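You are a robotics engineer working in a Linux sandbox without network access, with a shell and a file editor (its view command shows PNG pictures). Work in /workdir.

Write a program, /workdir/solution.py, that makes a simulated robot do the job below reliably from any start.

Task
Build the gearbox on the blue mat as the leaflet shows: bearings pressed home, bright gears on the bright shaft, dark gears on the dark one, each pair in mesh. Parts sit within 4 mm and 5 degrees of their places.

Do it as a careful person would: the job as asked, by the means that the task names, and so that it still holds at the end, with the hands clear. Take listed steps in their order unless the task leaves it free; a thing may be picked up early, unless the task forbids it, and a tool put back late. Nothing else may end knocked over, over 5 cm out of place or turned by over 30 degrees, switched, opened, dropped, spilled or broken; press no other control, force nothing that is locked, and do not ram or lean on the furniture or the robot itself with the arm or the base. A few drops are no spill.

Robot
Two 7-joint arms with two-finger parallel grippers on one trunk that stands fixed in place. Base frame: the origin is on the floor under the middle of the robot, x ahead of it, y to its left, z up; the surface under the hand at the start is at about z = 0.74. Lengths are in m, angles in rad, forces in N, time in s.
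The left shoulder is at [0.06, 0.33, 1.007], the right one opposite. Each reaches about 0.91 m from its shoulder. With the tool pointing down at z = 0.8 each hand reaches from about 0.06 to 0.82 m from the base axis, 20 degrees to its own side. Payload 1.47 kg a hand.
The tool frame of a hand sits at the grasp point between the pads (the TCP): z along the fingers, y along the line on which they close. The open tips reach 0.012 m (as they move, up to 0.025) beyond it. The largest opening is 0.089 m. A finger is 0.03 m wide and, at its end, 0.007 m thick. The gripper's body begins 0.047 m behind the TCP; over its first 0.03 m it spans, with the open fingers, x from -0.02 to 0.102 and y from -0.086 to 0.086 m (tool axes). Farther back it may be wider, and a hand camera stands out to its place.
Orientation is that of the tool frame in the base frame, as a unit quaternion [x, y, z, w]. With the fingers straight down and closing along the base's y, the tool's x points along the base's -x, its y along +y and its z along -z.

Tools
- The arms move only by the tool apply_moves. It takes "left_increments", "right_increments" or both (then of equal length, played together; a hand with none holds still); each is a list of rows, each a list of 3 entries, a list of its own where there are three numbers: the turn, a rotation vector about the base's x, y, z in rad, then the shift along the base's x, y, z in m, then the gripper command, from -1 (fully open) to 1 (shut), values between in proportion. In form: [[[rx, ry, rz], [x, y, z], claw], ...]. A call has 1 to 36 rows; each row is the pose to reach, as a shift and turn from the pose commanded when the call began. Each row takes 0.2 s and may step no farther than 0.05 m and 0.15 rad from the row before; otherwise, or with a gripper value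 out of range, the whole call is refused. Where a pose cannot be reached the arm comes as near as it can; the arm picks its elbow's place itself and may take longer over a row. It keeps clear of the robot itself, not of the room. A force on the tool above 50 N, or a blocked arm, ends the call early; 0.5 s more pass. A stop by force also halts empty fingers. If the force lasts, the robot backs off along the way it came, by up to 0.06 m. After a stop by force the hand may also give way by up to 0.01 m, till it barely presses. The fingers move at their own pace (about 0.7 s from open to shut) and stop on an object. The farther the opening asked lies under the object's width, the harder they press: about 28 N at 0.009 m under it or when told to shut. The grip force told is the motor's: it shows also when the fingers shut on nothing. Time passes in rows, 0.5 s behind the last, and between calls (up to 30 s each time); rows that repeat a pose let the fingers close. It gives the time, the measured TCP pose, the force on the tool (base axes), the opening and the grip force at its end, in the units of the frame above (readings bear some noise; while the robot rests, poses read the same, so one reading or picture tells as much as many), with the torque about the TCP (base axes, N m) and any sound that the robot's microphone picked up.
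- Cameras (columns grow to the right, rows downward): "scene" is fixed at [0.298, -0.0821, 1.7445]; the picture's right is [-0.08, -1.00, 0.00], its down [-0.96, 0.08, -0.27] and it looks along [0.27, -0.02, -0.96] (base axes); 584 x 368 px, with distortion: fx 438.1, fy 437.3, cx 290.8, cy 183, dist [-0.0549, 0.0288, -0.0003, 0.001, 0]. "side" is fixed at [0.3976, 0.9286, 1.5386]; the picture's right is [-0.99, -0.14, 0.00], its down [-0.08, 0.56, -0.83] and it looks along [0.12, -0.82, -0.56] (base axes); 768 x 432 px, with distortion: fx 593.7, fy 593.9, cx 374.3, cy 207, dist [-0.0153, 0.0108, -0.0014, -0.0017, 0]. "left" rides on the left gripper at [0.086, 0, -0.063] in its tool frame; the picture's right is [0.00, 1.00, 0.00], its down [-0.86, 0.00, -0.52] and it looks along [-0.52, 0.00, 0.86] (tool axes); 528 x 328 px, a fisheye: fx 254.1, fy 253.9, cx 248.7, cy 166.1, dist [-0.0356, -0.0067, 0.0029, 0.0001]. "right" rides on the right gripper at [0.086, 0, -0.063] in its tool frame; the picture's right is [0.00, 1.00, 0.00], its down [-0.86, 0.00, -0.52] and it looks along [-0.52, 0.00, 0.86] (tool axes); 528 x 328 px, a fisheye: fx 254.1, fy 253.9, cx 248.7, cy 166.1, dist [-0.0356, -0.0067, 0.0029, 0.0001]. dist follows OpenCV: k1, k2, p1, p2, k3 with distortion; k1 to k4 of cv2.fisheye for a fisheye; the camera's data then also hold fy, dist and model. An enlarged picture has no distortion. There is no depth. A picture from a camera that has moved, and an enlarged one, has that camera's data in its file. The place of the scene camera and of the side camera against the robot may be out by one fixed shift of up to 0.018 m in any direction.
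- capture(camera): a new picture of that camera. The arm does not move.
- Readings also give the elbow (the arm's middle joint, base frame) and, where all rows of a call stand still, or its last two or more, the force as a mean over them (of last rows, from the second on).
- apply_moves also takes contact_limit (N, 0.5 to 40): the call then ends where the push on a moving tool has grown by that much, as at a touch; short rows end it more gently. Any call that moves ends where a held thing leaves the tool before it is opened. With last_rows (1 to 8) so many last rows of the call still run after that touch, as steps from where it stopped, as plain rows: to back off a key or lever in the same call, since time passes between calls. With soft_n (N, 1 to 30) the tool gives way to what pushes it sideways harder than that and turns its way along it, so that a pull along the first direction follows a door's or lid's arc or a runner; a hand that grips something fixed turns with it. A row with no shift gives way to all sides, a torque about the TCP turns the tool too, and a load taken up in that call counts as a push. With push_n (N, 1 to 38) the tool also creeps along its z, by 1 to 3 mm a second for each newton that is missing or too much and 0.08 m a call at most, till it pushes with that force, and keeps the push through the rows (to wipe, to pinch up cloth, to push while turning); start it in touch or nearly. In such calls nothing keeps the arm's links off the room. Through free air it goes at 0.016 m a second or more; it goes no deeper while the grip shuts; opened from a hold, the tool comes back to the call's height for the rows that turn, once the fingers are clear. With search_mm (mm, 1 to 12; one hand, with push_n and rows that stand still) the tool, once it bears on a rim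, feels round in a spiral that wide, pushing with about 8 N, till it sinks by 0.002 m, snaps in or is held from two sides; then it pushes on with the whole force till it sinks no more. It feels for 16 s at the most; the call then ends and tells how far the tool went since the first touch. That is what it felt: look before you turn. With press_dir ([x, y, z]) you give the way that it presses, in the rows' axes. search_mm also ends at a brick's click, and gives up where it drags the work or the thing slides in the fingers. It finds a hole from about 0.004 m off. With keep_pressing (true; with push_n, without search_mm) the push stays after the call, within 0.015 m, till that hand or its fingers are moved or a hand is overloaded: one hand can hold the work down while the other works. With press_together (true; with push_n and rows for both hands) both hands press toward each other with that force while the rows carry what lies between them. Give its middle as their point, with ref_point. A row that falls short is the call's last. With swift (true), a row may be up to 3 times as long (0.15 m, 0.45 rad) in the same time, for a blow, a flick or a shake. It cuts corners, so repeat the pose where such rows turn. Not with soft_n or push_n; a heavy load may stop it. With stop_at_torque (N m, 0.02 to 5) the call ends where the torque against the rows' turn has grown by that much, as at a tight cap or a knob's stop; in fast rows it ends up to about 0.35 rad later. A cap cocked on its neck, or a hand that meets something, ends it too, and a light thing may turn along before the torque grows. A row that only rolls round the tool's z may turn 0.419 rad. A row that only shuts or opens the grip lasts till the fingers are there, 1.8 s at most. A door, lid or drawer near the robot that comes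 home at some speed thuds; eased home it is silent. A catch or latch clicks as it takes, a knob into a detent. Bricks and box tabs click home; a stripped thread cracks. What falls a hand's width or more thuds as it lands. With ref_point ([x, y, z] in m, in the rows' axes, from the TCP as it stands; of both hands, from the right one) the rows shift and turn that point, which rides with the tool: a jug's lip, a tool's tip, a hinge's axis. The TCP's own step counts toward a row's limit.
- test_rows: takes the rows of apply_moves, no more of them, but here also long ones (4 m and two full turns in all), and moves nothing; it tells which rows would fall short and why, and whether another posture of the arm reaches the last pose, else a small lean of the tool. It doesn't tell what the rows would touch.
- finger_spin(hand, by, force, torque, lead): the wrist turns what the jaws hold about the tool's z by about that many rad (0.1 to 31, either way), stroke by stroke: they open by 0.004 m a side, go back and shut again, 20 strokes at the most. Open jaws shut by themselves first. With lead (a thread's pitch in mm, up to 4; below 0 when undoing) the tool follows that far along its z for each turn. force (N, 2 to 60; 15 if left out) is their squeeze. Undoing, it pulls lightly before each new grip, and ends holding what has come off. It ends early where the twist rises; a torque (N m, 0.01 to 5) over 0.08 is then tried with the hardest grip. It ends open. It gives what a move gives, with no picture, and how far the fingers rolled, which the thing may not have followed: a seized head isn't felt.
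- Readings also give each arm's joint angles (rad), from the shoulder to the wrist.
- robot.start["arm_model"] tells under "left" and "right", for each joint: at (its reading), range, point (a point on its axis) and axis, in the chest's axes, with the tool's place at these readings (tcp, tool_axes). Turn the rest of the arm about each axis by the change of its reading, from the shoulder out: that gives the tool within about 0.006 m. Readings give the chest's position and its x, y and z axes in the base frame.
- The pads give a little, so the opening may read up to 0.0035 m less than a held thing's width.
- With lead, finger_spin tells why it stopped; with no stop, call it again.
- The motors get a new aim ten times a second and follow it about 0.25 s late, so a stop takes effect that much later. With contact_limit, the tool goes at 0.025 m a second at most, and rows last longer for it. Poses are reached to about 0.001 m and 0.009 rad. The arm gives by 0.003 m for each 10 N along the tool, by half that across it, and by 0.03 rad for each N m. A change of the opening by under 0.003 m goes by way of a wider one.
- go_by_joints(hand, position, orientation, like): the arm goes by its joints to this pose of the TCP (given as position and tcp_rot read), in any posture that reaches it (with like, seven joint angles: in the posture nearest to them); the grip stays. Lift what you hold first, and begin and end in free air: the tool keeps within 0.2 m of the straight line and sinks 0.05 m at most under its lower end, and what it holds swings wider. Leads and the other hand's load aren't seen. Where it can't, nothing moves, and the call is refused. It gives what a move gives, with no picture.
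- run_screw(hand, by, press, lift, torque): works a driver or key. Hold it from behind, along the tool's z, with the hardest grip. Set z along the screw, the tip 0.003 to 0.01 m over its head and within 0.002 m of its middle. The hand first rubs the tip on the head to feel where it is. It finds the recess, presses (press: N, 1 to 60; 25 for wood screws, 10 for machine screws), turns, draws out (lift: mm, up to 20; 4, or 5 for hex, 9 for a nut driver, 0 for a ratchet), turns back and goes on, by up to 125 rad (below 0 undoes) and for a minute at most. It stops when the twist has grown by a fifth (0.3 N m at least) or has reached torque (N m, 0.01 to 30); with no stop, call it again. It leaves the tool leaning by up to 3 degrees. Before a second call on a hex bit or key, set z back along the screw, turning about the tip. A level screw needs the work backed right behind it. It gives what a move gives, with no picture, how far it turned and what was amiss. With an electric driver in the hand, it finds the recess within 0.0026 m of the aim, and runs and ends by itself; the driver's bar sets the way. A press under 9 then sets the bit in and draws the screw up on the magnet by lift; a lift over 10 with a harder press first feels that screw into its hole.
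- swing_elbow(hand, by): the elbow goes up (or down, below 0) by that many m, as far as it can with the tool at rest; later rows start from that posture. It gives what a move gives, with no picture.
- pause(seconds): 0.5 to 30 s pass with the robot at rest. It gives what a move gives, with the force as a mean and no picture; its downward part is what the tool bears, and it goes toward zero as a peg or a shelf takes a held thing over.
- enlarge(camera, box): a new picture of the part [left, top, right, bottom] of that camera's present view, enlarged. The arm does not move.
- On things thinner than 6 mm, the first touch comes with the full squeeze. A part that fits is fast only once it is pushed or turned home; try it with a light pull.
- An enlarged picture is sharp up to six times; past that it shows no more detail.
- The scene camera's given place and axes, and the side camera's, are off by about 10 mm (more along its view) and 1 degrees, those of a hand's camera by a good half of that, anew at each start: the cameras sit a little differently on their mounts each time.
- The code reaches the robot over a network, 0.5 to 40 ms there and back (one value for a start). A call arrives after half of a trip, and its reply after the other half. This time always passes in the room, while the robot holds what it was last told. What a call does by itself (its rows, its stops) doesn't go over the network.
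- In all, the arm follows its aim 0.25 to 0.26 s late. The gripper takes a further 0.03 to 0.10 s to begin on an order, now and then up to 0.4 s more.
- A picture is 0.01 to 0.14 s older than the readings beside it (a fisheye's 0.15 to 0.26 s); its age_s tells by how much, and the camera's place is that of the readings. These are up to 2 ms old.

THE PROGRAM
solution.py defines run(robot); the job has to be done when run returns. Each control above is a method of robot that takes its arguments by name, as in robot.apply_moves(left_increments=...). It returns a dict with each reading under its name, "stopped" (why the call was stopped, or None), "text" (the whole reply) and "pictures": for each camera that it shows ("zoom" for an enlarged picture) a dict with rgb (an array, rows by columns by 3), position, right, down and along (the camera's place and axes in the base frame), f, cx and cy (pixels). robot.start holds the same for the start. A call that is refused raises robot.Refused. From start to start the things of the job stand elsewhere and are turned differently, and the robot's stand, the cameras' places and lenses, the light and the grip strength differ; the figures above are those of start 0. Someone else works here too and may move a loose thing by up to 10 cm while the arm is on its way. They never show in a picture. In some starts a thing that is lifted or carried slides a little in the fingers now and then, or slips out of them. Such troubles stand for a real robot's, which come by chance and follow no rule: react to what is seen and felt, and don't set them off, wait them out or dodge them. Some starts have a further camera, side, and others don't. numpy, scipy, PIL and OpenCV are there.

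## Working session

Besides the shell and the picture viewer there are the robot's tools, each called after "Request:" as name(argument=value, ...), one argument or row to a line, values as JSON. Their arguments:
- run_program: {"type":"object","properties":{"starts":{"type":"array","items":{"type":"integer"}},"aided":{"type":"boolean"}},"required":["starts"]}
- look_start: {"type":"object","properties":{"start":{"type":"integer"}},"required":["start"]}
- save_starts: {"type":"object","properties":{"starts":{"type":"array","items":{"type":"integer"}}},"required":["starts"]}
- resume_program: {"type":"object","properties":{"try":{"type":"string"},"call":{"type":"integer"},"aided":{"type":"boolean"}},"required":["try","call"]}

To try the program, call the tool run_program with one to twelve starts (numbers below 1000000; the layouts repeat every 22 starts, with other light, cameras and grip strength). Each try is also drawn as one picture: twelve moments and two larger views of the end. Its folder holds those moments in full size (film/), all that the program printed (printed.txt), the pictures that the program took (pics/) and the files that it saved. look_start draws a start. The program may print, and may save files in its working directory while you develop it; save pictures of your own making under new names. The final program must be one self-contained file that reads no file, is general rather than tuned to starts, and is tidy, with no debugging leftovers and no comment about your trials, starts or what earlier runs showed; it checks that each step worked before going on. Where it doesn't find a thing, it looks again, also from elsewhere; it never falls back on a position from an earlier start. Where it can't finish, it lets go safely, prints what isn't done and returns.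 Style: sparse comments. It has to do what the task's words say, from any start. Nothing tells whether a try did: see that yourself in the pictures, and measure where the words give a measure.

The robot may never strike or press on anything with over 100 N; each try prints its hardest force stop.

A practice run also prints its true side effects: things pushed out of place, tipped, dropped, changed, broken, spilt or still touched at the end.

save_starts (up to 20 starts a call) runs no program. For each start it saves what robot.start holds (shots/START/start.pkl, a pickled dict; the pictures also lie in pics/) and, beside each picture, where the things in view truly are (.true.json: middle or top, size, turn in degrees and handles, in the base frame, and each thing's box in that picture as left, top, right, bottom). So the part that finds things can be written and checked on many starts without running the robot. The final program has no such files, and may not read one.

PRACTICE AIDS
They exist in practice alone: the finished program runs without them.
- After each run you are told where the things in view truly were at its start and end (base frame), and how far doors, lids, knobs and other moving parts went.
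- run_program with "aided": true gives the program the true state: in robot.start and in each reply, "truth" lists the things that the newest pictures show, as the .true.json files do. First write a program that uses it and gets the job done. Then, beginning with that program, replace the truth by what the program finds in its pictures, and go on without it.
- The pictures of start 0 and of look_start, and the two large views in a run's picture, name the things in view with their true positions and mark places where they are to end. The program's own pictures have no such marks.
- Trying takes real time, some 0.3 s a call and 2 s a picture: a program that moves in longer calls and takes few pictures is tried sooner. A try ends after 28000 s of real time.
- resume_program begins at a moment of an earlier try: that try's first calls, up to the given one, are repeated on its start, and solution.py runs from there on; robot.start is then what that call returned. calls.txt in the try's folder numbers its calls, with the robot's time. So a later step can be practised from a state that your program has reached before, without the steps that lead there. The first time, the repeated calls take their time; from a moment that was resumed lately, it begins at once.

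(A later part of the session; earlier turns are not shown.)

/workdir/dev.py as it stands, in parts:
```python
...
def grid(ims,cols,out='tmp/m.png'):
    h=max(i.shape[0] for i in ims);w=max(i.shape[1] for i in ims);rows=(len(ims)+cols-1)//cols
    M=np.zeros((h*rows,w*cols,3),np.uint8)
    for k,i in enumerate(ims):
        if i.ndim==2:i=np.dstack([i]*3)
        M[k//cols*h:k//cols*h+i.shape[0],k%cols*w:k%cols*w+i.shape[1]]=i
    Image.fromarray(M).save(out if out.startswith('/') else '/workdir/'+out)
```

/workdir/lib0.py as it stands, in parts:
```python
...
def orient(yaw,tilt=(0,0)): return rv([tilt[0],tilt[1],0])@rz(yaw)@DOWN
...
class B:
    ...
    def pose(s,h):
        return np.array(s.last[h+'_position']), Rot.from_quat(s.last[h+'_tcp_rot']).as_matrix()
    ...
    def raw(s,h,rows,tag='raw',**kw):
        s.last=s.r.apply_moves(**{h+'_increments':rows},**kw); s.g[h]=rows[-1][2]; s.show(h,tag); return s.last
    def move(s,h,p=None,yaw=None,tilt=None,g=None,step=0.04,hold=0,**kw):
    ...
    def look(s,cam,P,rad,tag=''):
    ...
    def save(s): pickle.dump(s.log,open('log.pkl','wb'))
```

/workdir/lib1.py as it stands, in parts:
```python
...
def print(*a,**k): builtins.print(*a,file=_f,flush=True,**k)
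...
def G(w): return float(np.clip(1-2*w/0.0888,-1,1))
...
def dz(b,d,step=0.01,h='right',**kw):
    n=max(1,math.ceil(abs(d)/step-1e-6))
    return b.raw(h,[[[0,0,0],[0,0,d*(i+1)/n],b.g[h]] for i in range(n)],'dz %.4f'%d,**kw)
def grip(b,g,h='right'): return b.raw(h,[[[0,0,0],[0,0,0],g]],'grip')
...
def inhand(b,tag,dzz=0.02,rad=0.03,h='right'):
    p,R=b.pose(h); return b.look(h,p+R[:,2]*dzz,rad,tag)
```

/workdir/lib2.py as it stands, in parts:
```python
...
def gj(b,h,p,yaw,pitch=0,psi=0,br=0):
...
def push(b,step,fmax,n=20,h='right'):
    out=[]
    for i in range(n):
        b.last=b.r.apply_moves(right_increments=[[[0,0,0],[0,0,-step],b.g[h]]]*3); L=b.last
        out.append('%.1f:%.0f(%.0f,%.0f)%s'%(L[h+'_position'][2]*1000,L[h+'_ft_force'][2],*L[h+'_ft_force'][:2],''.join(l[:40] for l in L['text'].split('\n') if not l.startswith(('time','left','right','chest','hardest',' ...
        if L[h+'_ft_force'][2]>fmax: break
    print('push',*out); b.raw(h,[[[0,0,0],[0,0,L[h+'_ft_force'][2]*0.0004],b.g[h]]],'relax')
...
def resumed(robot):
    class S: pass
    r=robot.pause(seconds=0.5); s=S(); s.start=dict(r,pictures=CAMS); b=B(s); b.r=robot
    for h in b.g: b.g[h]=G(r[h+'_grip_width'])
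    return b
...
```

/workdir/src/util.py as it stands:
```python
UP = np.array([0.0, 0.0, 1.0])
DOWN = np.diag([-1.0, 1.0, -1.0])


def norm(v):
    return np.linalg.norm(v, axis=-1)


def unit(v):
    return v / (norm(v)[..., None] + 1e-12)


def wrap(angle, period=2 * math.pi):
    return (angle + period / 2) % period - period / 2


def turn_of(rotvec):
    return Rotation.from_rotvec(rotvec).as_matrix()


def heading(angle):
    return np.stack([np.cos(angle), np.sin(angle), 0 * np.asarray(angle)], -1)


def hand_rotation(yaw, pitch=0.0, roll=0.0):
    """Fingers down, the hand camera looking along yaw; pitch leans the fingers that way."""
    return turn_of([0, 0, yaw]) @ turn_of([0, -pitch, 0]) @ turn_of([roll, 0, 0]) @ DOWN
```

```bash
cd /workdir && cut -c1-330 runs/010_start0/log.txt
```

```text
move  [603.0, -129.3, 930.1] F [-1.5, -0.4, -0.4] w24.0 0.0 
like [-1.54 -0.25  1.81  1.91  0.27  1.18  0.17] -0.2 dev 0.014
gj [ 0.03 -0.03 -0.04  0.    0.03  0.   -0.03] [520.0, -150.1, 979.8] F [-0.5, -0.2, 0.1] w24.0 0.1 
like [ 0.37  0.07 -0.    1.92  0.    1.15  1.51] -0.0 dev 0.067
gj [-0.12  0.    0.13  0.   -0.01  0.    0.01] [520.1, -149.7, 979.7] F [0.0, 0.2, -0.5] w24.0 0.1 
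grip [520.1, -149.8, 980.1] F [0.1, -0.4, 0.3] w24.0 0.1 
like [-0.06  0.97 -0.09  0.88  0.22  1.02  2.65] -0.1 dev 0.048
gj [ 0.    0.01 -0.01 -0.01  0.01  0.01 -0.  ] [820.5, -386.4, 891.3] F [-0.8, -1.1, -0.4] w24.0 0.0 
snap 0 spindle right [192.  54. 305. 167.] 1076.3 265.0 523.8
move  [820.3, -385.3, 801.8] F [-0.5, 0.3, -1.2] w24.0 0.1 
move  [820.7, -386.1, 801.0] F [-0.5, -0.1, 0.0] w24.0 0.1 
grip [820.6, -386.1, 800.9] F [-0.9, -0.1, 0.1] w12.5 28.0 
move  [820.5, -385.9, 930.0] F [-0.7, 0.2, 0.3] w12.5 28.0 
snap 1 spindle right [168. 138. 329. 298.] 714.7 264.6 88.5
like [ 0.14  0.46 -0.06  1.52  0.33  1.25  1.21] -0.1 dev 0.015
gj [-0.01  0.    0.01 -0.   -0.    0.    0.01] [632.6, -211.4, 936.3] F [-0.7, -0.3, -0.3] w12.5 27.9 
snap 2 spindle side [318. 128. 367. 177.] 5281.0 666.3 701.7
move  [632.6, -212.5, 845.9] F [0.8, 0.4, -0.8] w12.5 27.8 
move  [631.7, -211.3, 846.7] F [-1.0, 0.2, -0.2] w12.5 27.4 
dz -0.0300 [632.6, -212.1, 823.5] F [0.3, -0.7, 0.1] w12.5 27.5 : the force on the tool change
push 823.5:2(0,-1) 823.5:6(-3,-2) 823.5:6(-2,-3) 823.5:10(-3,-3) 823.5:12(-4,-5)
relax [632.8, -212.1, 823.5] F [0.3, -1.4, 4.7] w12.5 28.1 
grip [632.7, -212.1, 823.4] F [0.5, 0.6, -0.5] w23.8 0.0 
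move  [631.2, -212.3, 926.6] F [-0.1, 0.2, -0.6] w24.1 0.1 
grip [631.3, -212.2, 926.8] F [-0.4, 0.0, -0.7] w35.9 0.1 
like [ 0.37  0.1  -0.    2.07  0.    0.98  1.31] -0.0 dev 0.005
gj [-0. -0.  0.  0. -0. -0.  0.] [510.4, -155.1, 920.5] F [0.0, -0.1, 0.8] w35.9 0.0 
move  [511.8, -154.8, 788.7] F [-0.7, 0.4, -0.3] w35.9 0.0 
move  [509.9, -154.5, 768.8] F [0.0, -0.3, -0.1] w35.9 0.2 
move  [511.1, -155.0, 769.9] F [-0.4, 0.3, 0.0] w35.9 0.1 
grip [511.3, -155.0, 770.2] F [-0.6, -0.3, 0.6] w26.5 27.9 
move  [509.7, -154.8, 920.1] F [-0.9, -0.3, -2.0] w26.5 28.0 
snap 3 red right [185. 168. 312. 296.] 915.3 264.6 -7.0
like [ 0.35  0.4  -0.    1.63  0.    1.12 -1.22] -0.0 dev 0.003
gj [-0.02  0.    0.03 -0.   -0.01  0.    0.01] [603.7, -129.6, 929.8] F [0.6, 0.4, 0.7] w26.5 27.8 
move  [603.4, -129.9, 900.3] F [-0.5, -0.3, -0.7] w26.5 27.5 
move  [603.5, -128.7, 900.3] F [0.2, 0.4, 0.2] w26.5 28.0 
snap 4 above right [185. 168. 312. 296.] 915.3 264.6 -7.0
dz -0.0750 [604.3, -130.0, 824.7] F [-0.1, -0.4, -0.1] w26.5 28.7 
stay {} [604.1, -129.8, 824.6] F [-0.3, -1.0, -0.5] w26.5 27.9 
snap 5 down right [185. 168. 312. 296.] 915.3 264.6 -7.0
grip [603.8, -128.7, 824.7] F [0.7, 0.3, -1.9] w32.6 0.1 
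move  [603.2, -129.4, 928.7] F [0.2, -0.4, -1.0] w32.6 0.0 
like [ 0.38  0.29 -0.    1.83  0.    1.02  0.38] -0.0 dev 0.001
gj [ 0.04 -0.   -0.04  0.    0.01 -0.01 -0.  ] [564.3, -129.3, 910.7] F [0.6, 0.1, 0.1] w32.6 0.1 
snap 6 red on right [208.  52. 289. 133.] 1465.5 265.0 720.4
phase 13 -0.09129179632623309 8.175799464423148
grip [299.8, 450.0, 1050.0] F [0.1, 0.2, -0.3] w71.9 0.0 
like [ 0.22  0.37 -0.    1.98  0.    0.79 -2.42] -0.0 dev 0.105
gj [-0.02 -0.    0.02  0.   -0.01 -0.    0.01] [576.0, 211.3, 830.4] F [0.6, -0.2, 0.9] w71.9 0.0 
move  [576.2, 212.8, 784.9] F [-0.2, 0.2, -1.1] w71.9 0.0 
move  [576.1, 211.4, 764.3] F [-0.1, -0.1, -0.7] w71.9 0.1 
move  [575.7, 212.4, 765.3] F [-0.4, 0.6, -0.9] w71.9 0.0 
grip [575.7, 212.3, 765.3] F [-0.3, -0.1, 0.3] w58.7 28.5 
move  [575.7, 211.9, 829.3] F [-0.3, -0.4, -2.3] w58.7 27.6 
like [ 0.76  0.35 -0.    2.    0.    0.79 -1.88] -0.0 dev 0.019
gj [-0.03 -0.    0.04  0.01 -0.02 -0.    0.02] [438.9, -30.3, 829.2] F [-0.3, 1.0, -1.7] w58.7 27.6 
move  [441.0, -29.8, 770.9] F [-0.1, -0.4, -0.5] w58.7 28.3 
dz -0.0100 [441.9, -29.7, 765.3] F [0.8, -0.2, -0.1] w58.7 27.8 the force on the tool changed 
grip [441.9, -29.7, 765.3] F [-0.5, 0.1, 0.1] w72.2 0.1 
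dz 0.0600 [441.0, -29.2, 825.1] F [0.1, -0.2, -0.1] w72.2 0.0 
like [-0.11 -0.77 -0.27  2.56 -0.19  1.34 -2.91] -0.2 dev 0.112
gj [ 0.03 -0.   -0.02 -0.   -0.02  0.01  0.02] [300.0, 450.7, 1000.3] F [0.0, -0.5, 0.4] w72.2 0.0 
like [ 0.75  0.27 -0.    1.97  0.    0.9   2.33] -0.0 dev 0.01
gj [ 0.03  0.   -0.03 -0.    0.01  0.01 -0.01] [439.8, 27.4, 874.8] F [0.4, -0.2, 0.2] w32.6 0.2 
snap 7 dark red right [194.  14. 301. 121.] 994.8 269.4 706.5
fit [441.97 -29.78  19.9 ] 40
phase 31 0.4844683876142027 3.7774527426138724
grip [440.0, 27.3, 874.8] F [-1.3, -0.1, -0.3] w70.7 0.0 
like [ 0.67  0.1  -0.    2.06  0.    0.98  2.24] -0.0 dev 0.002
gj [ 0.06 -0.   -0.06 -0.    0.01  0.   -0.01] [442.2, -30.2, 920.4] F [1.0, 0.7, 0.2] w70.7 0.1 
move  [440.7, -29.7, 786.0] F [-0.9, 0.7, -1.1] w70.7 0.0 
move  [442.7, -29.8, 767.2] F [0.0, -0.6, 0.4] w70.7 0.0 
move  [442.2, -30.2, 765.9] F [0.1, -0.2, 0.3] w70.7 0.0 
grip [442.2, -30.2, 765.9] F [-0.5, 0.0, -0.5] w58.7 27.8 
move  [441.3, -30.1, 919.9] F [0.4, -0.3, -1.0] w58.7 27.9 
snap 8 dred right [164. 147. 334. 317.] 646.2 262.8 54.5
yaw 4.698909537741795
like [ 0.29  0.35 -0.    1.69  0.    1.1  -1.27] -0.0 dev 0.013
gj [-0.04  0.    0.04 -0.01 -0.02  0.    0.01] [603.9, -169.5, 929.9] F [0.4, -0.3, -1.7] w58.7 27.7 
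move  [602.9, -169.8, 890.5] F [0.1, 0.0, -2.7] w58.7 27.9 
move  [603.8, -168.7, 890.1] F [0.7, 0.0, -1.6] w58.7 27.3 
snap 9 above right [164. 147. 334. 317.] 646.2 262.8 54.5
dz -0.0800 [604.3, -168.9, 810.9] F [-1.1, -0.6, 1.4] w58.7 27.6 
push 810.9:5(-2,-0) 810.8:5(-3,-1) 810.8:6(-3,-2) 810.8:7(-4,-2) 810.8:9(-6,-2)
relax [604.4, -168.9, 810.9] F [-2.7, -3.0, 5.3] w58.7 27.9 
snap 10 clash right [142. 126. 355. 328.] 484.4 264.5 104.4
turn [604.4, -168.9, 810.8] F [-3.5, -2.5, 5.7] w58.7 27.3 
turn [604.3, -169.0, 810.8] F [-3.5, -2.1, 5.7] w58.7 27.9 
turn [604.3, -169.0, 810.8] F [-5.2, -1.3, 8.3] w58.7 27.4 
turn [604.3, -169.0, 810.8] F [-4.6, -1.0, 7.7] w58.7 28.2 
dz -0.0080 [604.2, -169.1, 810.8] F [-1.0, 0.0, 0.9] w58.7 27.8  the force on the tool changed
snap 11 mesh right [142. 126. 355. 328.] 484.4 264.5 104.4
grip [604.5, -168.1, 810.8] F [1.0, -0.4, -0.1] w63.9 0.0 
move  [604.3, -168.5, 928.8] F [-0.2, -0.9, -0.8] w64.5 0.1 
like [ 0.31  0.25 -0.    1.89  0.    1.    0.31] -0.0 dev 0.0
gj [ 0.01 -0.   -0.01  0.   -0.   -0.    0.  ] [564.6, -169.1, 910.5] F [-0.2, -0.3, -0.7] w64.5 0.1 
snap 12 pair right [174.  19. 322. 166.] 758.1 266.5 526.6
like [ 0.22  0.39 -0.    1.81  0.    0.94  1.8 ] -0.0 dev 0.001
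gj [ 0.02 -0.   -0.02 -0.    0.01 -0.   -0.  ] [603.8, -205.3, 872.5] F [0.3, 0.6, -0.7] w64.5 0.0 
snap 13 pair right [176. 132. 323. 279.] 815.3 260.8 117.6
move  [603.0, -205.9, 929.3] F [-0.3, -0.1, -0.6] w64.5 0.1 
grip [603.3, -205.7, 929.8] F [0.9, -0.4, 0.1] w44.4 0.0 
like [ 0.18 -0.33 -0.    2.42  0.    1.05  1.76] -0.0 dev 0.015
gj [ 0.03  0.   -0.03 -0.   -0.01 -0.    0.01] [421.9, -262.9, 950.2] F [0.5, -0.6, 1.0] w44.4 0.1 
move  [421.0, -262.9, 834.9] F [-0.2, 0.3, -0.5] w44.4 0.1 
move  [421.4, -262.4, 815.5] F [0.1, 0.0, 0.4] w44.4 0.1 
move  [419.9, -263.5, 814.9] F [0.2, -0.4, -0.1] w44.4 0.1 
grip [420.0, -263.4, 815.1] F [-0.1, -0.2, 0.4] w31.1 28.0 
move  [419.9, -263.4, 949.6] F [0.3, 0.9, -2.3] w31.1 28.2 
snap 14 drum right [148. 118. 349. 318.] 532.6 264.6 118.5
like [ 0.4   0.39 -0.    1.49  0.    1.26  0.4 ] -0.0 dev 0.023
gj [-0.03 -0.    0.03  0.01 -0.01 -0.01  0.01] [600.3, -99.9, 979.9] F [0.5, -0.9, -2.1] w31.1 27.6 
snap 15 drum side [320. 135. 374. 189.] 4794.1 604.2 580.6
like [ 0.3   0.54 -0.    1.3   0.    1.31  0.3 ] -0.0 dev 0.002
gj [-0.01  0.01  0.01 -0.01 -0.    0.01 -0.  ] [654.6, -144.4, 970.4] F [0.1, 0.0, -1.8] w31.1 27.3 
move  [653.1, -144.1, 861.0] F [-0.5, -0.8, -2.4] w31.1 27.4 
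move  [654.0, -145.5, 862.5] F [1.0, -0.5, -2.6] w31.1 27.9 
dz -0.0300 [654.1, -145.4, 837.4] F [0.9, 0.5, -2.0] w31.1 27.7 : the force on the tool change
push 837.4:2(-1,-0) 837.4:3(1,1) 837.3:6(-1,-1) 837.3:7(-1,0) 837.2:9(-2,-1) 837.2:10(-4,-1)
relax [654.3, -145.0, 837.2] F [-1.7, 0.2, 5.1] w31.1 28.2 
grip [654.2, -145.1, 837.4] F [1.5, -0.4, -0.1] w39.5 0.0 
move  [654.6, -145.3, 945.4] F [0.3, 0.1, -1.1] w39.5 0.0 
grip [654.9, -145.1, 945.9] F [0.2, -0.2, 0.1] w19.6 0.1 
like [ 0.12 -0.03 -0.    2.19  0.    0.99  1.69] -0.0 dev 0.015
gj [ 0.05 -0.   -0.05  0.   -0.01 -0.    0.01] [504.7, -277.7, 930.4] F [-0.1, 0.0, 0.0] w19.6 0.1 
move  [505.8, -276.1, 795.3] F [-0.6, 0.1, 0.6] w19.6 0.0 
move  [503.8, -276.7, 776.4] F [0.2, -0.2, -0.8] w19.6 0.0 
move  [504.9, -277.1, 776.3] F [0.1, 0.7, 0.1] w19.6 0.1 
grip [504.9, -277.1, 776.4] F [0.0, 1.1, 0.3] w9.6 28.5 
move  [504.3, -276.7, 929.3] F [-0.5, 0.5, -0.1] w9.6 27.6 
snap 16 dowel right [206. 190. 291. 275.] 1419.1 265.0 -134.1
like [ 0.42  0.28 -0.    1.73  0.    1.13  1.99] -0.0 dev 0.011
gj [-0.01 -0.    0.   -0.   -0.    0.   -0.  ] [562.6, -106.5, 950.0] F [0.4, 0.5, 0.4] w9.6 28.0 
move  [562.8, -104.9, 835.1] F [0.6, -0.3, 0.2] w9.6 27.7 
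move  [562.8, -105.0, 835.2] F [-0.2, -0.1, 0.0] w9.6 28.4 
dz -0.0200 [562.3, -104.8, 830.5] F [-0.6, -0.3, 0.0] w9.6 28.0  the force on the tool changed
push 830.5:2(0,0) 830.5:6(-2,-1) 830.5:8(-2,0) 830.5:11(-4,-2) 830.4:12(-5,-1) 830.0:14(-5,-2) 828.9:16(-6,-3)
relax [562.6, -105.0, 828.8] F [-0.2, -0.1, 4.4] w10.1 28.5 
grip [562.6, -105.2, 826.8] F [0.5, 0.3, -0.2] w19.6 0.0 
dz 0.0300 [562.8, -104.9, 857.0] F [0.8, 0.5, -0.4] w20.1 0.1 
snap 17 dowel right [195. 140. 302. 247.] 1185.1 264.8 126.3
grip [562.8, -104.9, 856.9] F [0.6, 0.0, 0.4] w0.1 22.5 
dz -0.0300 [562.4, -105.0, 836.4] F [-0.1, 0.4, 1.6] w0.1 23.1 : the force on the tool change
push 835.7:4(0,-0) 835.4:8(-0,-2) 835.2:11(-1,-0) 834.9:15(-1,-1) 834.7:19(-3,-0) 834.6:23(-3,0)
relax [566.3, -103.7, 835.0] F [1.6, 1.2, 9.8] w0.1 22.1 
move  [561.9, -106.2, 922.4] F [-0.8, 0.1, 0.7] w0.1 22.4 
```

```bash
cd /workdir && python - <<'E'
from dev import *
L=pickle.load(open('runs/010_start0/log.pkl','rb'))
ims=[cv2.resize(L[i]['pic']['rgb'],(400,400),interpolation=cv2.INTER_AREA) for i in (1,3,4,5,6,7,9,10,12,13,16,17)]
grid(ims,4)
E
```

```text
(no output)
```

View /workdir/tmp/m.png

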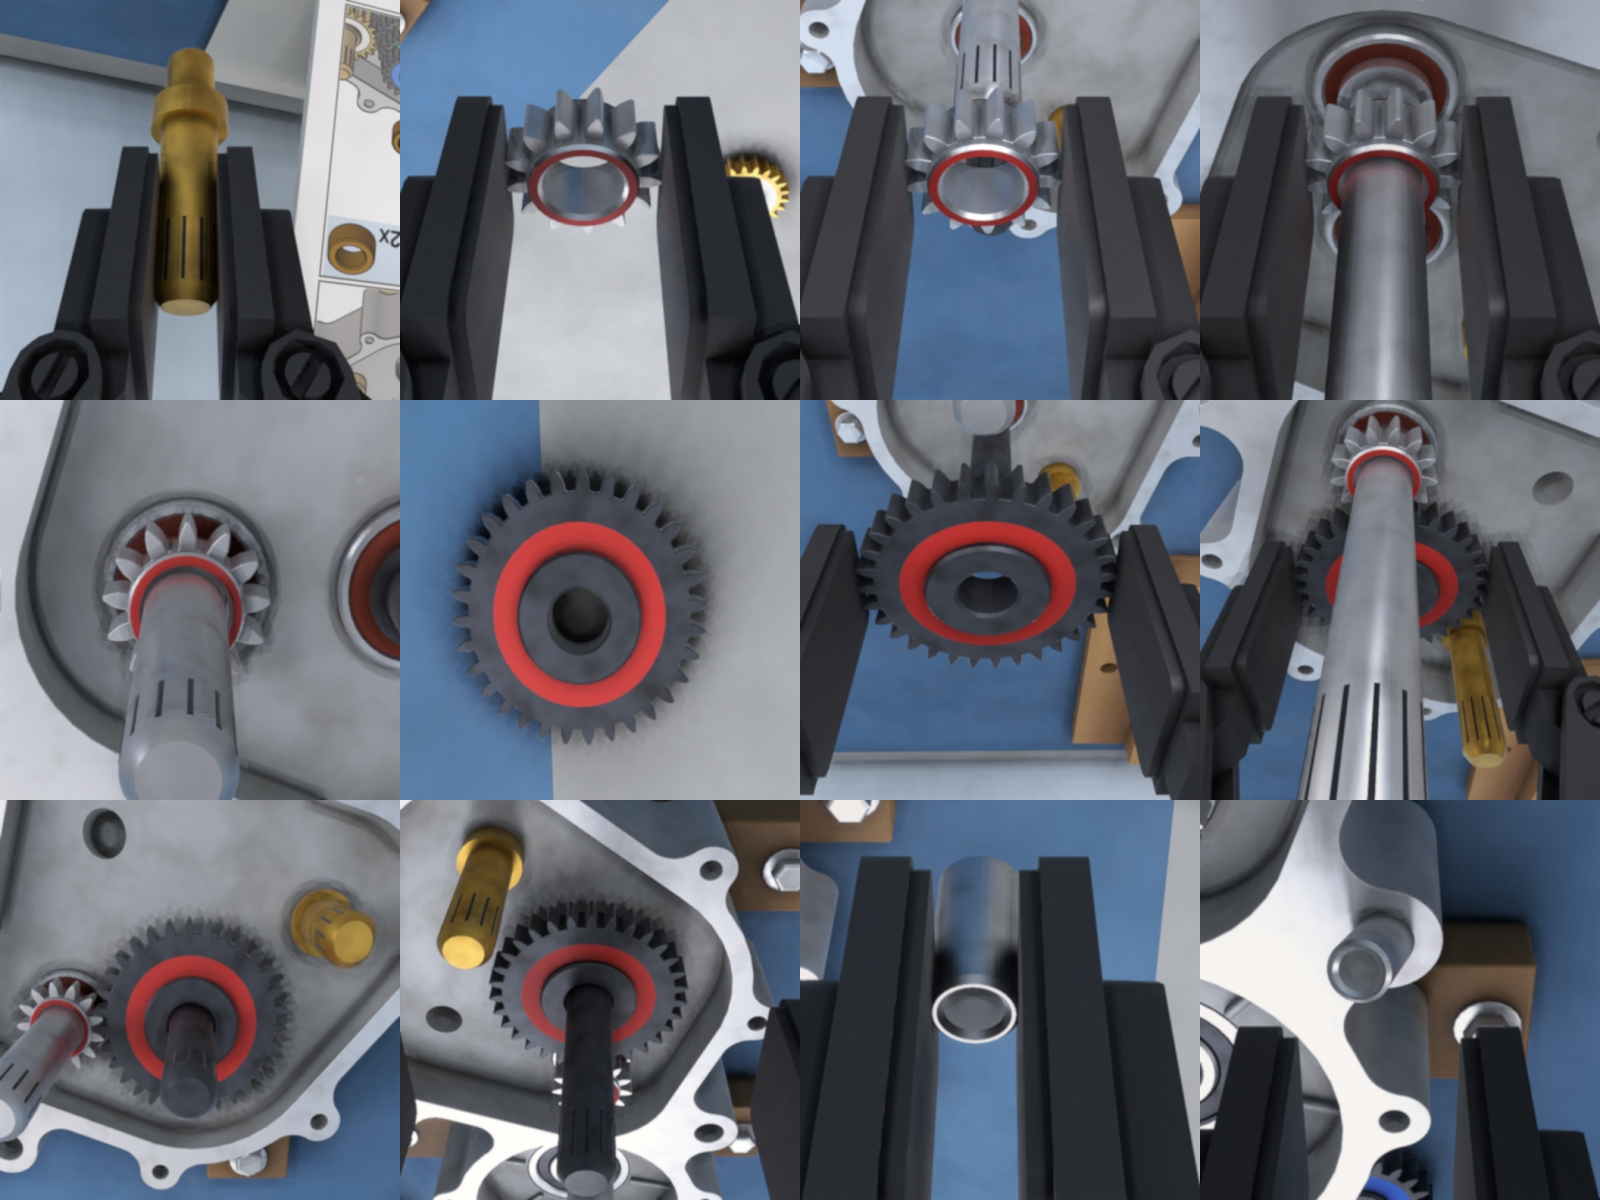

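```bash
cd /workdir && grep -n "go_by_joints\|enlarge" runs/010_start0/calls.txt | tail -12; cat > e7.py <<'E'

def run(robot):
    b=resumed(robot); h='right'
    gj(b,h,[0.6,-0.15,0.95],3.14)
    cmd=np.array([0.6,-0.15,0.95]); rng=np.random.default_rng(0)
    def mv(d,n=1,hold=0,**k):
        nonlocal cmd
        d=np.array(d,float); rows=[[[0,0,0],list(d*(i+1)/n),b.g[h]] for i in range(n)]; rows+=[rows[-1]]*hold
        p0=b.pose(h)[0]
        b.last=robot.apply_moves(right_increments=rows,**k); cmd=cmd+d; p,R=b.pose(h)
        print('d',np.round(d*1000,1),n,hold,'err',np.round((p-cmd)*1000,2),'step err',np.round((p-p0-d)*1000,2),'rot',np.round(Rot.from_matrix(R@orient(3.14).T).as_rotvec()*1000,1),b.last['time'])
    for i in range(3): mv([0,0,0])
    for d in ([0.03,0,0],[-0.03,0,0],[0,0.03,0],[0,-0.03,0],[0,0,-0.03],[0,0,0.03]):
        mv(d); mv([0,0,0])
    for d in ([0.03,0,0],[-0.03,0,0],[0,0,-0.03],[0,0,0.03]): mv(d,1,3)
    for i in range(4): mv([0.0005,0,0])
    for i in range(4): mv([-0.0005,0,0])
    for i in range(4): mv([0,0.0005,0])
    for i in range(4): mv([0,-0.0005,0])
    for i in range(4): mv([0,0,-0.004])
    for i in range(3): mv([0,0,-0.01],3,contact_limit=5)
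    for i in range(3): mv([0,0,0.002])
E
cat lib0.py lib1.py src/util.py src/kin.py lib2.py e7.py > solution.py
```

```text
266:266 299.9 s enlarge
267:267 302.4 s go_by_joints
268:268 302.4 s enlarge
271:271 306.7 s go_by_joints
277:277 312.5 s enlarge
278:278 314.8 s go_by_joints
279:279 314.8 s enlarge
280:280 315.8 s go_by_joints
294:294 335.0 s go_by_joints
300:300 340.2 s enlarge
301:301 342.3 s go_by_joints
315:315 357.4 s enlarge
```

Request:
resume_program(
  try="008_start0",
  call=177,
  aided=true,
)

```text
start 0: the program ran to its end; ended at 234 s after 47 calls; force stops 0; side effects: none; picture: runs/011_start0/film.png
truly, at the start (base frame, m): long bright shaft middle [0.724, -0.315, 0.796], turned -92.0 degrees; dark shaft middle [0.722, -0.361, 0.791], turned -92.0 degrees; short yellow-plated spindle middle [0.824, -0.385, 0.771], turned -159.0 degrees; shift drum middle [0.421, -0.263, 0.782], turned 140.0 degrees; bronze thrust collar middle [0.656, -0.006, 0.744], turned 32.0 degrees; bronze thrust collar middle [0.435, -0.187, 0.744], turned -73.0 degrees; hollow dowel middle [0.505, -0.277, 0.75], turned 101.0 degrees; bright red-ringed gear middle [0.511, -0.155, 0.746], turned 157.0 degrees; dark red-ringed gear middle [0.576, 0.212, 0.746], turned 47.0 degrees; bright yellow-ringed gear middle [0.444, 0.063, 0.746], turned 79.0 degrees; dark yellow-ringed gear middle [0.765, 0.156, 0.746], turned 63.0 degrees; bright green-ringed gear middle [0.552, 0.11, 0.746], turned 88.0 degrees; dark green-ringed gear middle [0.722, 0.039, 0.746], turned -107.0 degrees; bright blue-ringed gear middle [0.483, 0.196, 0.746], turned 162.0 degrees; dark blue-ringed gear middle [0.571, 0.016, 0.746], turned -3.0 degrees; white-ringed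 kick pinion middle [0.356, -0.061, 0.746], turned 1.0 degrees
truly, at the end (base frame, m): long bright shaft middle [0.604, -0.13, 0.813], turned -11.0 degrees; dark shaft middle [0.604, -0.17, 0.808], turned -3.0 degrees; short yellow-plated spindle middle [0.824, -0.385, 0.771], turned -159.0 degrees; shift drum middle [0.421, -0.263, 0.782], turned 140.0 degrees; bronze thrust collar middle [0.656, -0.006, 0.744], turned 32.0 degrees; hollow dowel middle [0.752, -0.324, 0.75], turned 87.0 degrees; bronze thrust collar middle [0.435, -0.187, 0.744], turned -73.0 degrees; hollow dowel middle [0.505, -0.277, 0.75], turned 101.0 degrees; bright red-ringed gear middle [0.511, -0.155, 0.746], turned 157.0 degrees; dark red-ringed gear middle [0.576, 0.212, 0.746], turned 47.0 degrees; bright yellow-ringed gear middle [0.444, 0.063, 0.746], turned 79.0 degrees; dark yellow-ringed gear middle [0.765, 0.156, 0.746], turned 63.0 degrees; bright green-ringed gear middle [0.552, 0.11, 0.746], turned 88.0 degrees; dark green-ringed gear middle [0.722, 0.039, 0.746], turned -107.0 degrees; bright blue-ringed gear middle [0.483, 0.196, 0.746], turned 162.0 degrees; dark blue-ringed gear middle [0.571, 0.016, 0.746], turned -3.0 degrees
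```

```bash
cd /workdir && cut -c1-200 runs/011_start0/log.txt
```

```text
like [ 0.32  0.35 -0.    1.64  0.    1.15  0.32] -0.0 dev 0.1
gj [-0.01  0.    0.01  0.   -0.   -0.   -0.  ] [600.1, -150.5, 950.0] F [-0.6, 0.8, 0.3] w24.0 0.0 
d [0. 0. 0.] 1 0 err [-0.1 -0.6  0.1] step err [-0.2 -0.1  0.1] rot [ 2.  -0.   1.6] 197.5
d [0. 0. 0.] 1 0 err [ 0.  -0.6  0.1] step err [0.1 0.  0. ] rot [ 2.  -0.   1.6] 198.3
d [0. 0. 0.] 1 0 err [ 0.  -0.6  0.1] step err [0. 0. 0.] rot [ 2.  -0.   1.6] 199.0
d [30.  0.  0.] 1 0 err [ 0.4 -0.6  0.2] step err [0.4 0.  0.1] rot [ 2.  -0.   1.6] 199.7
d [0. 0. 0.] 1 0 err [-0.3 -0.5 -0.2] step err [-0.7  0.1 -0.4] rot [ 2.  -0.   1.6] 200.5
d [-30.   0.   0.] 1 0 err [-0.8 -0.3  0.1] step err [-0.5  0.2  0.3] rot [ 2.  -2.   1.6] 201.3
d [0. 0. 0.] 1 0 err [-0.6 -0.4 -0.2] step err [ 0.2 -0.1 -0.3] rot [ 2.  -0.   1.6] 202.1
d [ 0. 30.  0.] 1 0 err [-1.5  0.9  0.4] step err [-0.9  1.3  0.6] rot [ 2.  -0.   1.6] 203.0
d [0. 0. 0.] 1 0 err [-1.3  0.1  0.3] step err [ 0.2 -0.8 -0.1] rot [ 2.  -0.   1.6] 203.7
d [  0. -30.   0.] 1 0 err [ 0.4 -0.1  0.3] step err [ 1.7 -0.2  0. ] rot [ 2.  -2.   1.6] 204.6
d [0. 0. 0.] 1 0 err [0.3 0.6 0.7] step err [-0.1  0.7  0.4] rot [ 2.  -0.   1.6] 205.3
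d [  0.   0. -30.] 1 0 err [-0.4  0.9 -0.9] step err [-0.7  0.3 -1.6] rot [0.  0.  1.6] 206.2
d [0. 0. 0.] 1 0 err [-0.2  0.9 -0.4] step err [0.2 0.  0.5] rot [ 2.  -0.   1.6] 206.9
d [ 0.  0. 30.] 1 0 err [ 0.1  0.1 -0.4] step err [ 0.3 -0.8  0. ] rot [ 2.  -2.   1.6] 207.8
d [0. 0. 0.] 1 0 err [-0.1  0.2 -0.7] step err [-0.2  0.1 -0.3] rot [ 2.  -0.   1.6] 208.6
d [30.  0.  0.] 1 3 err [ 0.1 -0.1 -0.4] step err [ 0.2 -0.3  0.3] rot [ 2.  -0.   1.6] 209.9
d [-30.   0.   0.] 1 3 err [ 0.  -0.1 -0.1] step err [-0.1  0.   0.3] rot [ 2.  -2.   1.6] 211.2
d [  0.   0. -30.] 1 3 err [0.5 0.2 0. ] step err [0.5 0.3 0.1] rot [ 2.  -0.   1.6] 212.6
d [ 0.  0. 30.] 1 3 err [-0.4  0.2 -0.8] step err [-0.9  0.  -0.8] rot [ 2.  -2.   1.6] 213.9
d [0.5 0.  0. ] 1 0 err [ 0.3  0.1 -1.1] step err [ 0.7 -0.1 -0.3] rot [ 2.  -0.   1.6] 214.6
d [0.5 0.  0. ] 1 0 err [-0.4  0.1  0.2] step err [-0.7  0.   1.3] rot [ 2.  -2.   1.6] 215.4
d [0.5 0.  0. ] 1 0 err [ 0.  -0.2  0.2] step err [ 0.4 -0.3  0. ] rot [ 2.  -0.   1.6] 216.1
d [0.5 0.  0. ] 1 0 err [-0.6 -0.2  0.1] step err [-0.6  0.  -0.1] rot [ 2.  -0.   1.6] 216.8
d [-0.5  0.   0. ] 1 0 err [-0.1 -0.2  0.1] step err [0.5 0.  0. ] rot [ 2.  -0.   1.6] 217.6
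d [-0.5  0.   0. ] 1 0 err [-0.6  0.2  0. ] step err [-0.5  0.4 -0.1] rot [ 2.  -0.   1.6] 218.3
d [-0.5  0.   0. ] 1 0 err [-0.1  0.1  0.1] step err [ 0.5 -0.1  0.1] rot [ 2.  -0.   1.6] 219.0
d [-0.5  0.   0. ] 1 0 err [-0.3 -0.1 -0.1] step err [-0.2 -0.2 -0.2] rot [0.  0.  1.6] 219.8
d [0.  0.5 0. ] 1 0 err [ 0.2 -0.6  0. ] step err [ 0.5 -0.5  0.1] rot [ 2.  -0.   1.6] 220.5
d [0.  0.5 0. ] 1 0 err [0.4 0.1 0. ] step err [0.2 0.7 0. ] rot [ 2.  -0.   1.6] 221.2
d [0.  0.5 0. ] 1 0 err [ 0.4 -0.6 -0.1] step err [ 0.  -0.7 -0.1] rot [ 2.  -0.   1.6] 222.0
d [0.  0.5 0. ] 1 0 err [ 0.4  0.1 -0.1] step err [0.  0.7 0. ] rot [ 2.  -0.   1.6] 222.7
d [ 0.  -0.5  0. ] 1 0 err [ 0.4  0.5 -0.1] step err [0.  0.4 0. ] rot [ 2.  -0.   1.6] 223.4
d [ 0.  -0.5  0. ] 1 0 err [ 0.1 -0.4 -0.3] step err [-0.3 -0.9 -0.2] rot [ 2.  -0.   1.6] 224.2
d [ 0.  -0.5  0. ] 1 0 err [ 0.1  0.3 -0.2] step err [0.  0.7 0.1] rot [ 2.  -0.   1.6] 224.9
d [ 0.  -0.5  0. ] 1 0 err [ 0.1 -0.3 -0.1] step err [ 0.  -0.6  0.1] rot [ 2.  -0.   1.6] 225.6
d [ 0.  0. -4.] 1 0 err [ 0.1 -0.1  0.2] step err [0.  0.2 0.3] rot [ 2.  -0.   1.6] 226.4
d [ 0.  0. -4.] 1 0 err [ 0.2 -0.2  0.2] step err [ 0.1 -0.1 -0. ] rot [ 2.  -2.   1.6] 227.1
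d [ 0.  0. -4.] 1 0 err [ 0.  -0.2 -0.3] step err [-0.2  0.  -0.5] rot [ 2.  -0.   1.6] 227.8
d [ 0.  0. -4.] 1 0 err [ 0.1 -0.4  0.1] step err [ 0.1 -0.2  0.4] rot [ 2.  -0.   1.6] 228.6
d [  0.   0. -10.] 3 0 err [ 0.3 -0.2 -0.3] step err [ 0.2  0.2 -0.4] rot [0.  0.  1.6] 229.7
d [  0.   0. -10.] 3 0 err [-0.5  0.  -0.5] step err [-0.8  0.2 -0.2] rot [ 2.  -0.   1.6] 230.8
d [  0.   0. -10.] 3 0 err [ 0.3 -0.2  0.4] step err [ 0.8 -0.2  0.9] rot [ 2.  -2.   1.6] 232.0
d [0. 0. 2.] 1 0 err [0.4 0.  0.3] step err [ 0.1  0.2 -0.1] rot [ 2.  -0.   1.6] 232.7
d [0. 0. 2.] 1 0 err [ 0.  -0.2  0.6] step err [-0.4 -0.2  0.3] rot [ 2.  -2.   1.6] 233.4
d [0. 0. 2.] 1 0 err [ 0.3 -0.3 -0.5] step err [ 0.3 -0.1 -1.1] rot [ 2.  -0.   1.6] 234.2
```

```bash
cd /workdir
sed -n '255,268p' runs/010_start0/calls.txt; cat > e8.py <<'E'

def rel(b,d,n=1,turn=0,h='right',tag='rel',**k):
    d=np.array(d,float); return b.raw(h,[[[0,0,turn*(i+1)/n],list(d*(i+1)/n),b.g[h]] for i in range(n)],tag,**k)
def run(robot):
    b=resumed(robot); h='right'
    def up(z=0.93): b.move(h,[*b.pose(h)[0][:2],z])
    up(); grip(b,G(0.064)); gj(b,h,[*B_,0.93],4.71); rel(b,[0,0,-0.118],4); grip(b,1)
    pitch=2*np.pi/31
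    for f in (0.2,0.35,0.5,0.42,0.58):
        rel(b,[0,0,0.013]); rel(b,[0,0,0],turn=f*pitch,tag='turn %.2f'%f); r=rel(b,[0,0,-0.016],4,contact_limit=6,tag='down')
        if r['right_position'][2]>0.814:
            inhand(b,'clash',rad=0.05)
            r=rel(b,[0,0,0],4,turn=pitch/2,push_n=4,tag='pushturn'); rel(b,[0,0,-0.012],3,contact_limit=6,tag='down')
    rel(b,[0,0,0.09],3)
    for dx,dy in ((0.001,0),(0.002,0),(0.003,0),(0,0.002),(0,-0.003)):
        gj(b,h,[B_[0]+dx,B_[1]+dy,0.885],4.71); rel(b,[0,0,-0.02],5,contact_limit=5,tag='off %.3f %.3f'%(dx,dy)); rel(b,[0,0,0.025])
    gj(b,h,[*B_,0.885],4.71); rel(b,[0,0,-0.03],6,contact_limit=5); grip(b,G(0.066)); rel(b,[0,0,0.06],2); b.look(h,[*B_,0.79],0.05,'dropped')
    # dowel
    grip(b,G(0.02)); gj(b,h,[0.50482,-0.277,0.9],1.57); rel(b,[0,0,-0.127],4); grip(b,1); rel(b,[0,0,0.15],4); inhand(b,'dowel',rad=0.02)
    gj(b,h,[*D1,0.93],1.57)
    for dx,dy in ((0,0),(0,-0.0005),(0,0.0005),(0,-0.001),(0,0.001),(0.0005,0),(-0.0005,0),(0.001,0),(-0.001,0)):
        gj(b,h,[D1[0]+dx,D1[1]+dy,0.831],1.57); rel(b,[0,0,-0.008],4,contact_limit=3,tag='off %.4f %.4f'%(dx,dy)); rel(b,[0,0,0.01])
    inhand(b,'dowel',rad=0.02)
    gj(b,h,[D1[0]+0.001,D1[1]+0.001,0.829],1.57); rel(b,[0,0,0],2,push_n=10,search_mm=3,tag='search'); print(b.last['text'][-300:]); inhand(b,'dowel',rad=0.02)
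    grip(b,G(0.02)); rel(b,[0,0,0.03]); inhand(b,'dowel',0.05,0.03)
    grip(b,1); dz(b,-0.04,0.003,contact_limit=4); push(b,0.002,20,n=10); up()
    b.save()
E
cat lib0.py lib1.py src/util.py src/kin.py lib2.py e8.py > solution.py
```

```text
255 290.4 s apply_moves
256 290.4 s enlarge
257 291.4 s apply_moves
258 292.3 s apply_moves
259 293.2 s apply_moves
260 294.2 s apply_moves
261 295.2 s apply_moves
262 295.2 s enlarge
263 296.1 s apply_moves
264 297.3 s apply_moves
265 299.9 s go_by_joints
266 299.9 s enlarge
267 302.4 s go_by_joints
268 302.4 s enlarge
```

Request:
resume_program(
  try="010_start0",
  call=279,
  aided=true,
)

```text
start 0: the program ran to its end; ended at 418 s after 94 calls; force stops 0; side effects: none; picture: runs/012_start0/film.png
truly, at the start (base frame, m): long bright shaft middle [0.724, -0.315, 0.796], turned -92.0 degrees; dark shaft middle [0.722, -0.361, 0.791], turned -92.0 degrees; short yellow-plated spindle middle [0.824, -0.385, 0.771], turned -159.0 degrees; shift drum middle [0.421, -0.263, 0.782], turned 140.0 degrees; bronze thrust collar middle [0.656, -0.006, 0.744], turned 32.0 degrees; bronze thrust collar middle [0.435, -0.187, 0.744], turned -73.0 degrees; hollow dowel middle [0.505, -0.277, 0.75], turned 101.0 degrees; bright red-ringed gear middle [0.511, -0.155, 0.746], turned 157.0 degrees; dark red-ringed gear middle [0.576, 0.212, 0.746], turned 47.0 degrees; bright yellow-ringed gear middle [0.444, 0.063, 0.746], turned 79.0 degrees; dark yellow-ringed gear middle [0.765, 0.156, 0.746], turned 63.0 degrees; bright green-ringed gear middle [0.552, 0.11, 0.746], turned 88.0 degrees; dark green-ringed gear middle [0.722, 0.039, 0.746], turned -107.0 degrees; bright blue-ringed gear middle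 [0.483, 0.196, 0.746], turned 162.0 degrees; dark blue-ringed gear middle [0.571, 0.016, 0.746], turned -3.0 degrees; white-ringed kick pinion middle [0.356, -0.061, 0.746], turned 1.0 degrees
truly, at the end (base frame, m): long bright shaft middle [0.604, -0.13, 0.813], turned -10.0 degrees; dark shaft middle [0.59, -0.145, 0.796], turned -128.0 degrees; short yellow-plated spindle middle [0.631, -0.208, 0.793], turned -67.0 degrees; shift drum middle [0.612, -0.056, 0.793], turned 176.0 degrees; bronze thrust collar middle [0.656, -0.006, 0.744], turned 32.0 degrees; hollow dowel middle [0.752, -0.324, 0.75], turned 87.0 degrees; bronze thrust collar middle [0.435, -0.187, 0.744], turned -73.0 degrees; hollow dowel middle [0.563, -0.106, 0.795], turned 100.0 degrees; bright red-ringed gear middle [0.604, -0.13, 0.791], turned -55.0 degrees; dark red-ringed gear middle [0.444, -0.032, 0.746], turned 46.0 degrees; bright yellow-ringed gear middle [0.444, 0.063, 0.746], turned 79.0 degrees; dark yellow-ringed gear middle [0.765, 0.156, 0.746], turned 63.0 degrees; bright green-ringed gear middle [0.552, 0.11, 0.746], turned 88.0 degrees; dark green-ringed gear middle [0.722, 0.039, 0.746], turned -107.0 degrees; bright blue-ringed gear middle [0.483, 0.196, 0.746], turned 162.0 degrees; dark blue-ringed gear middle [0.571, 0.016, 0.746], turned -3.0 degrees
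```

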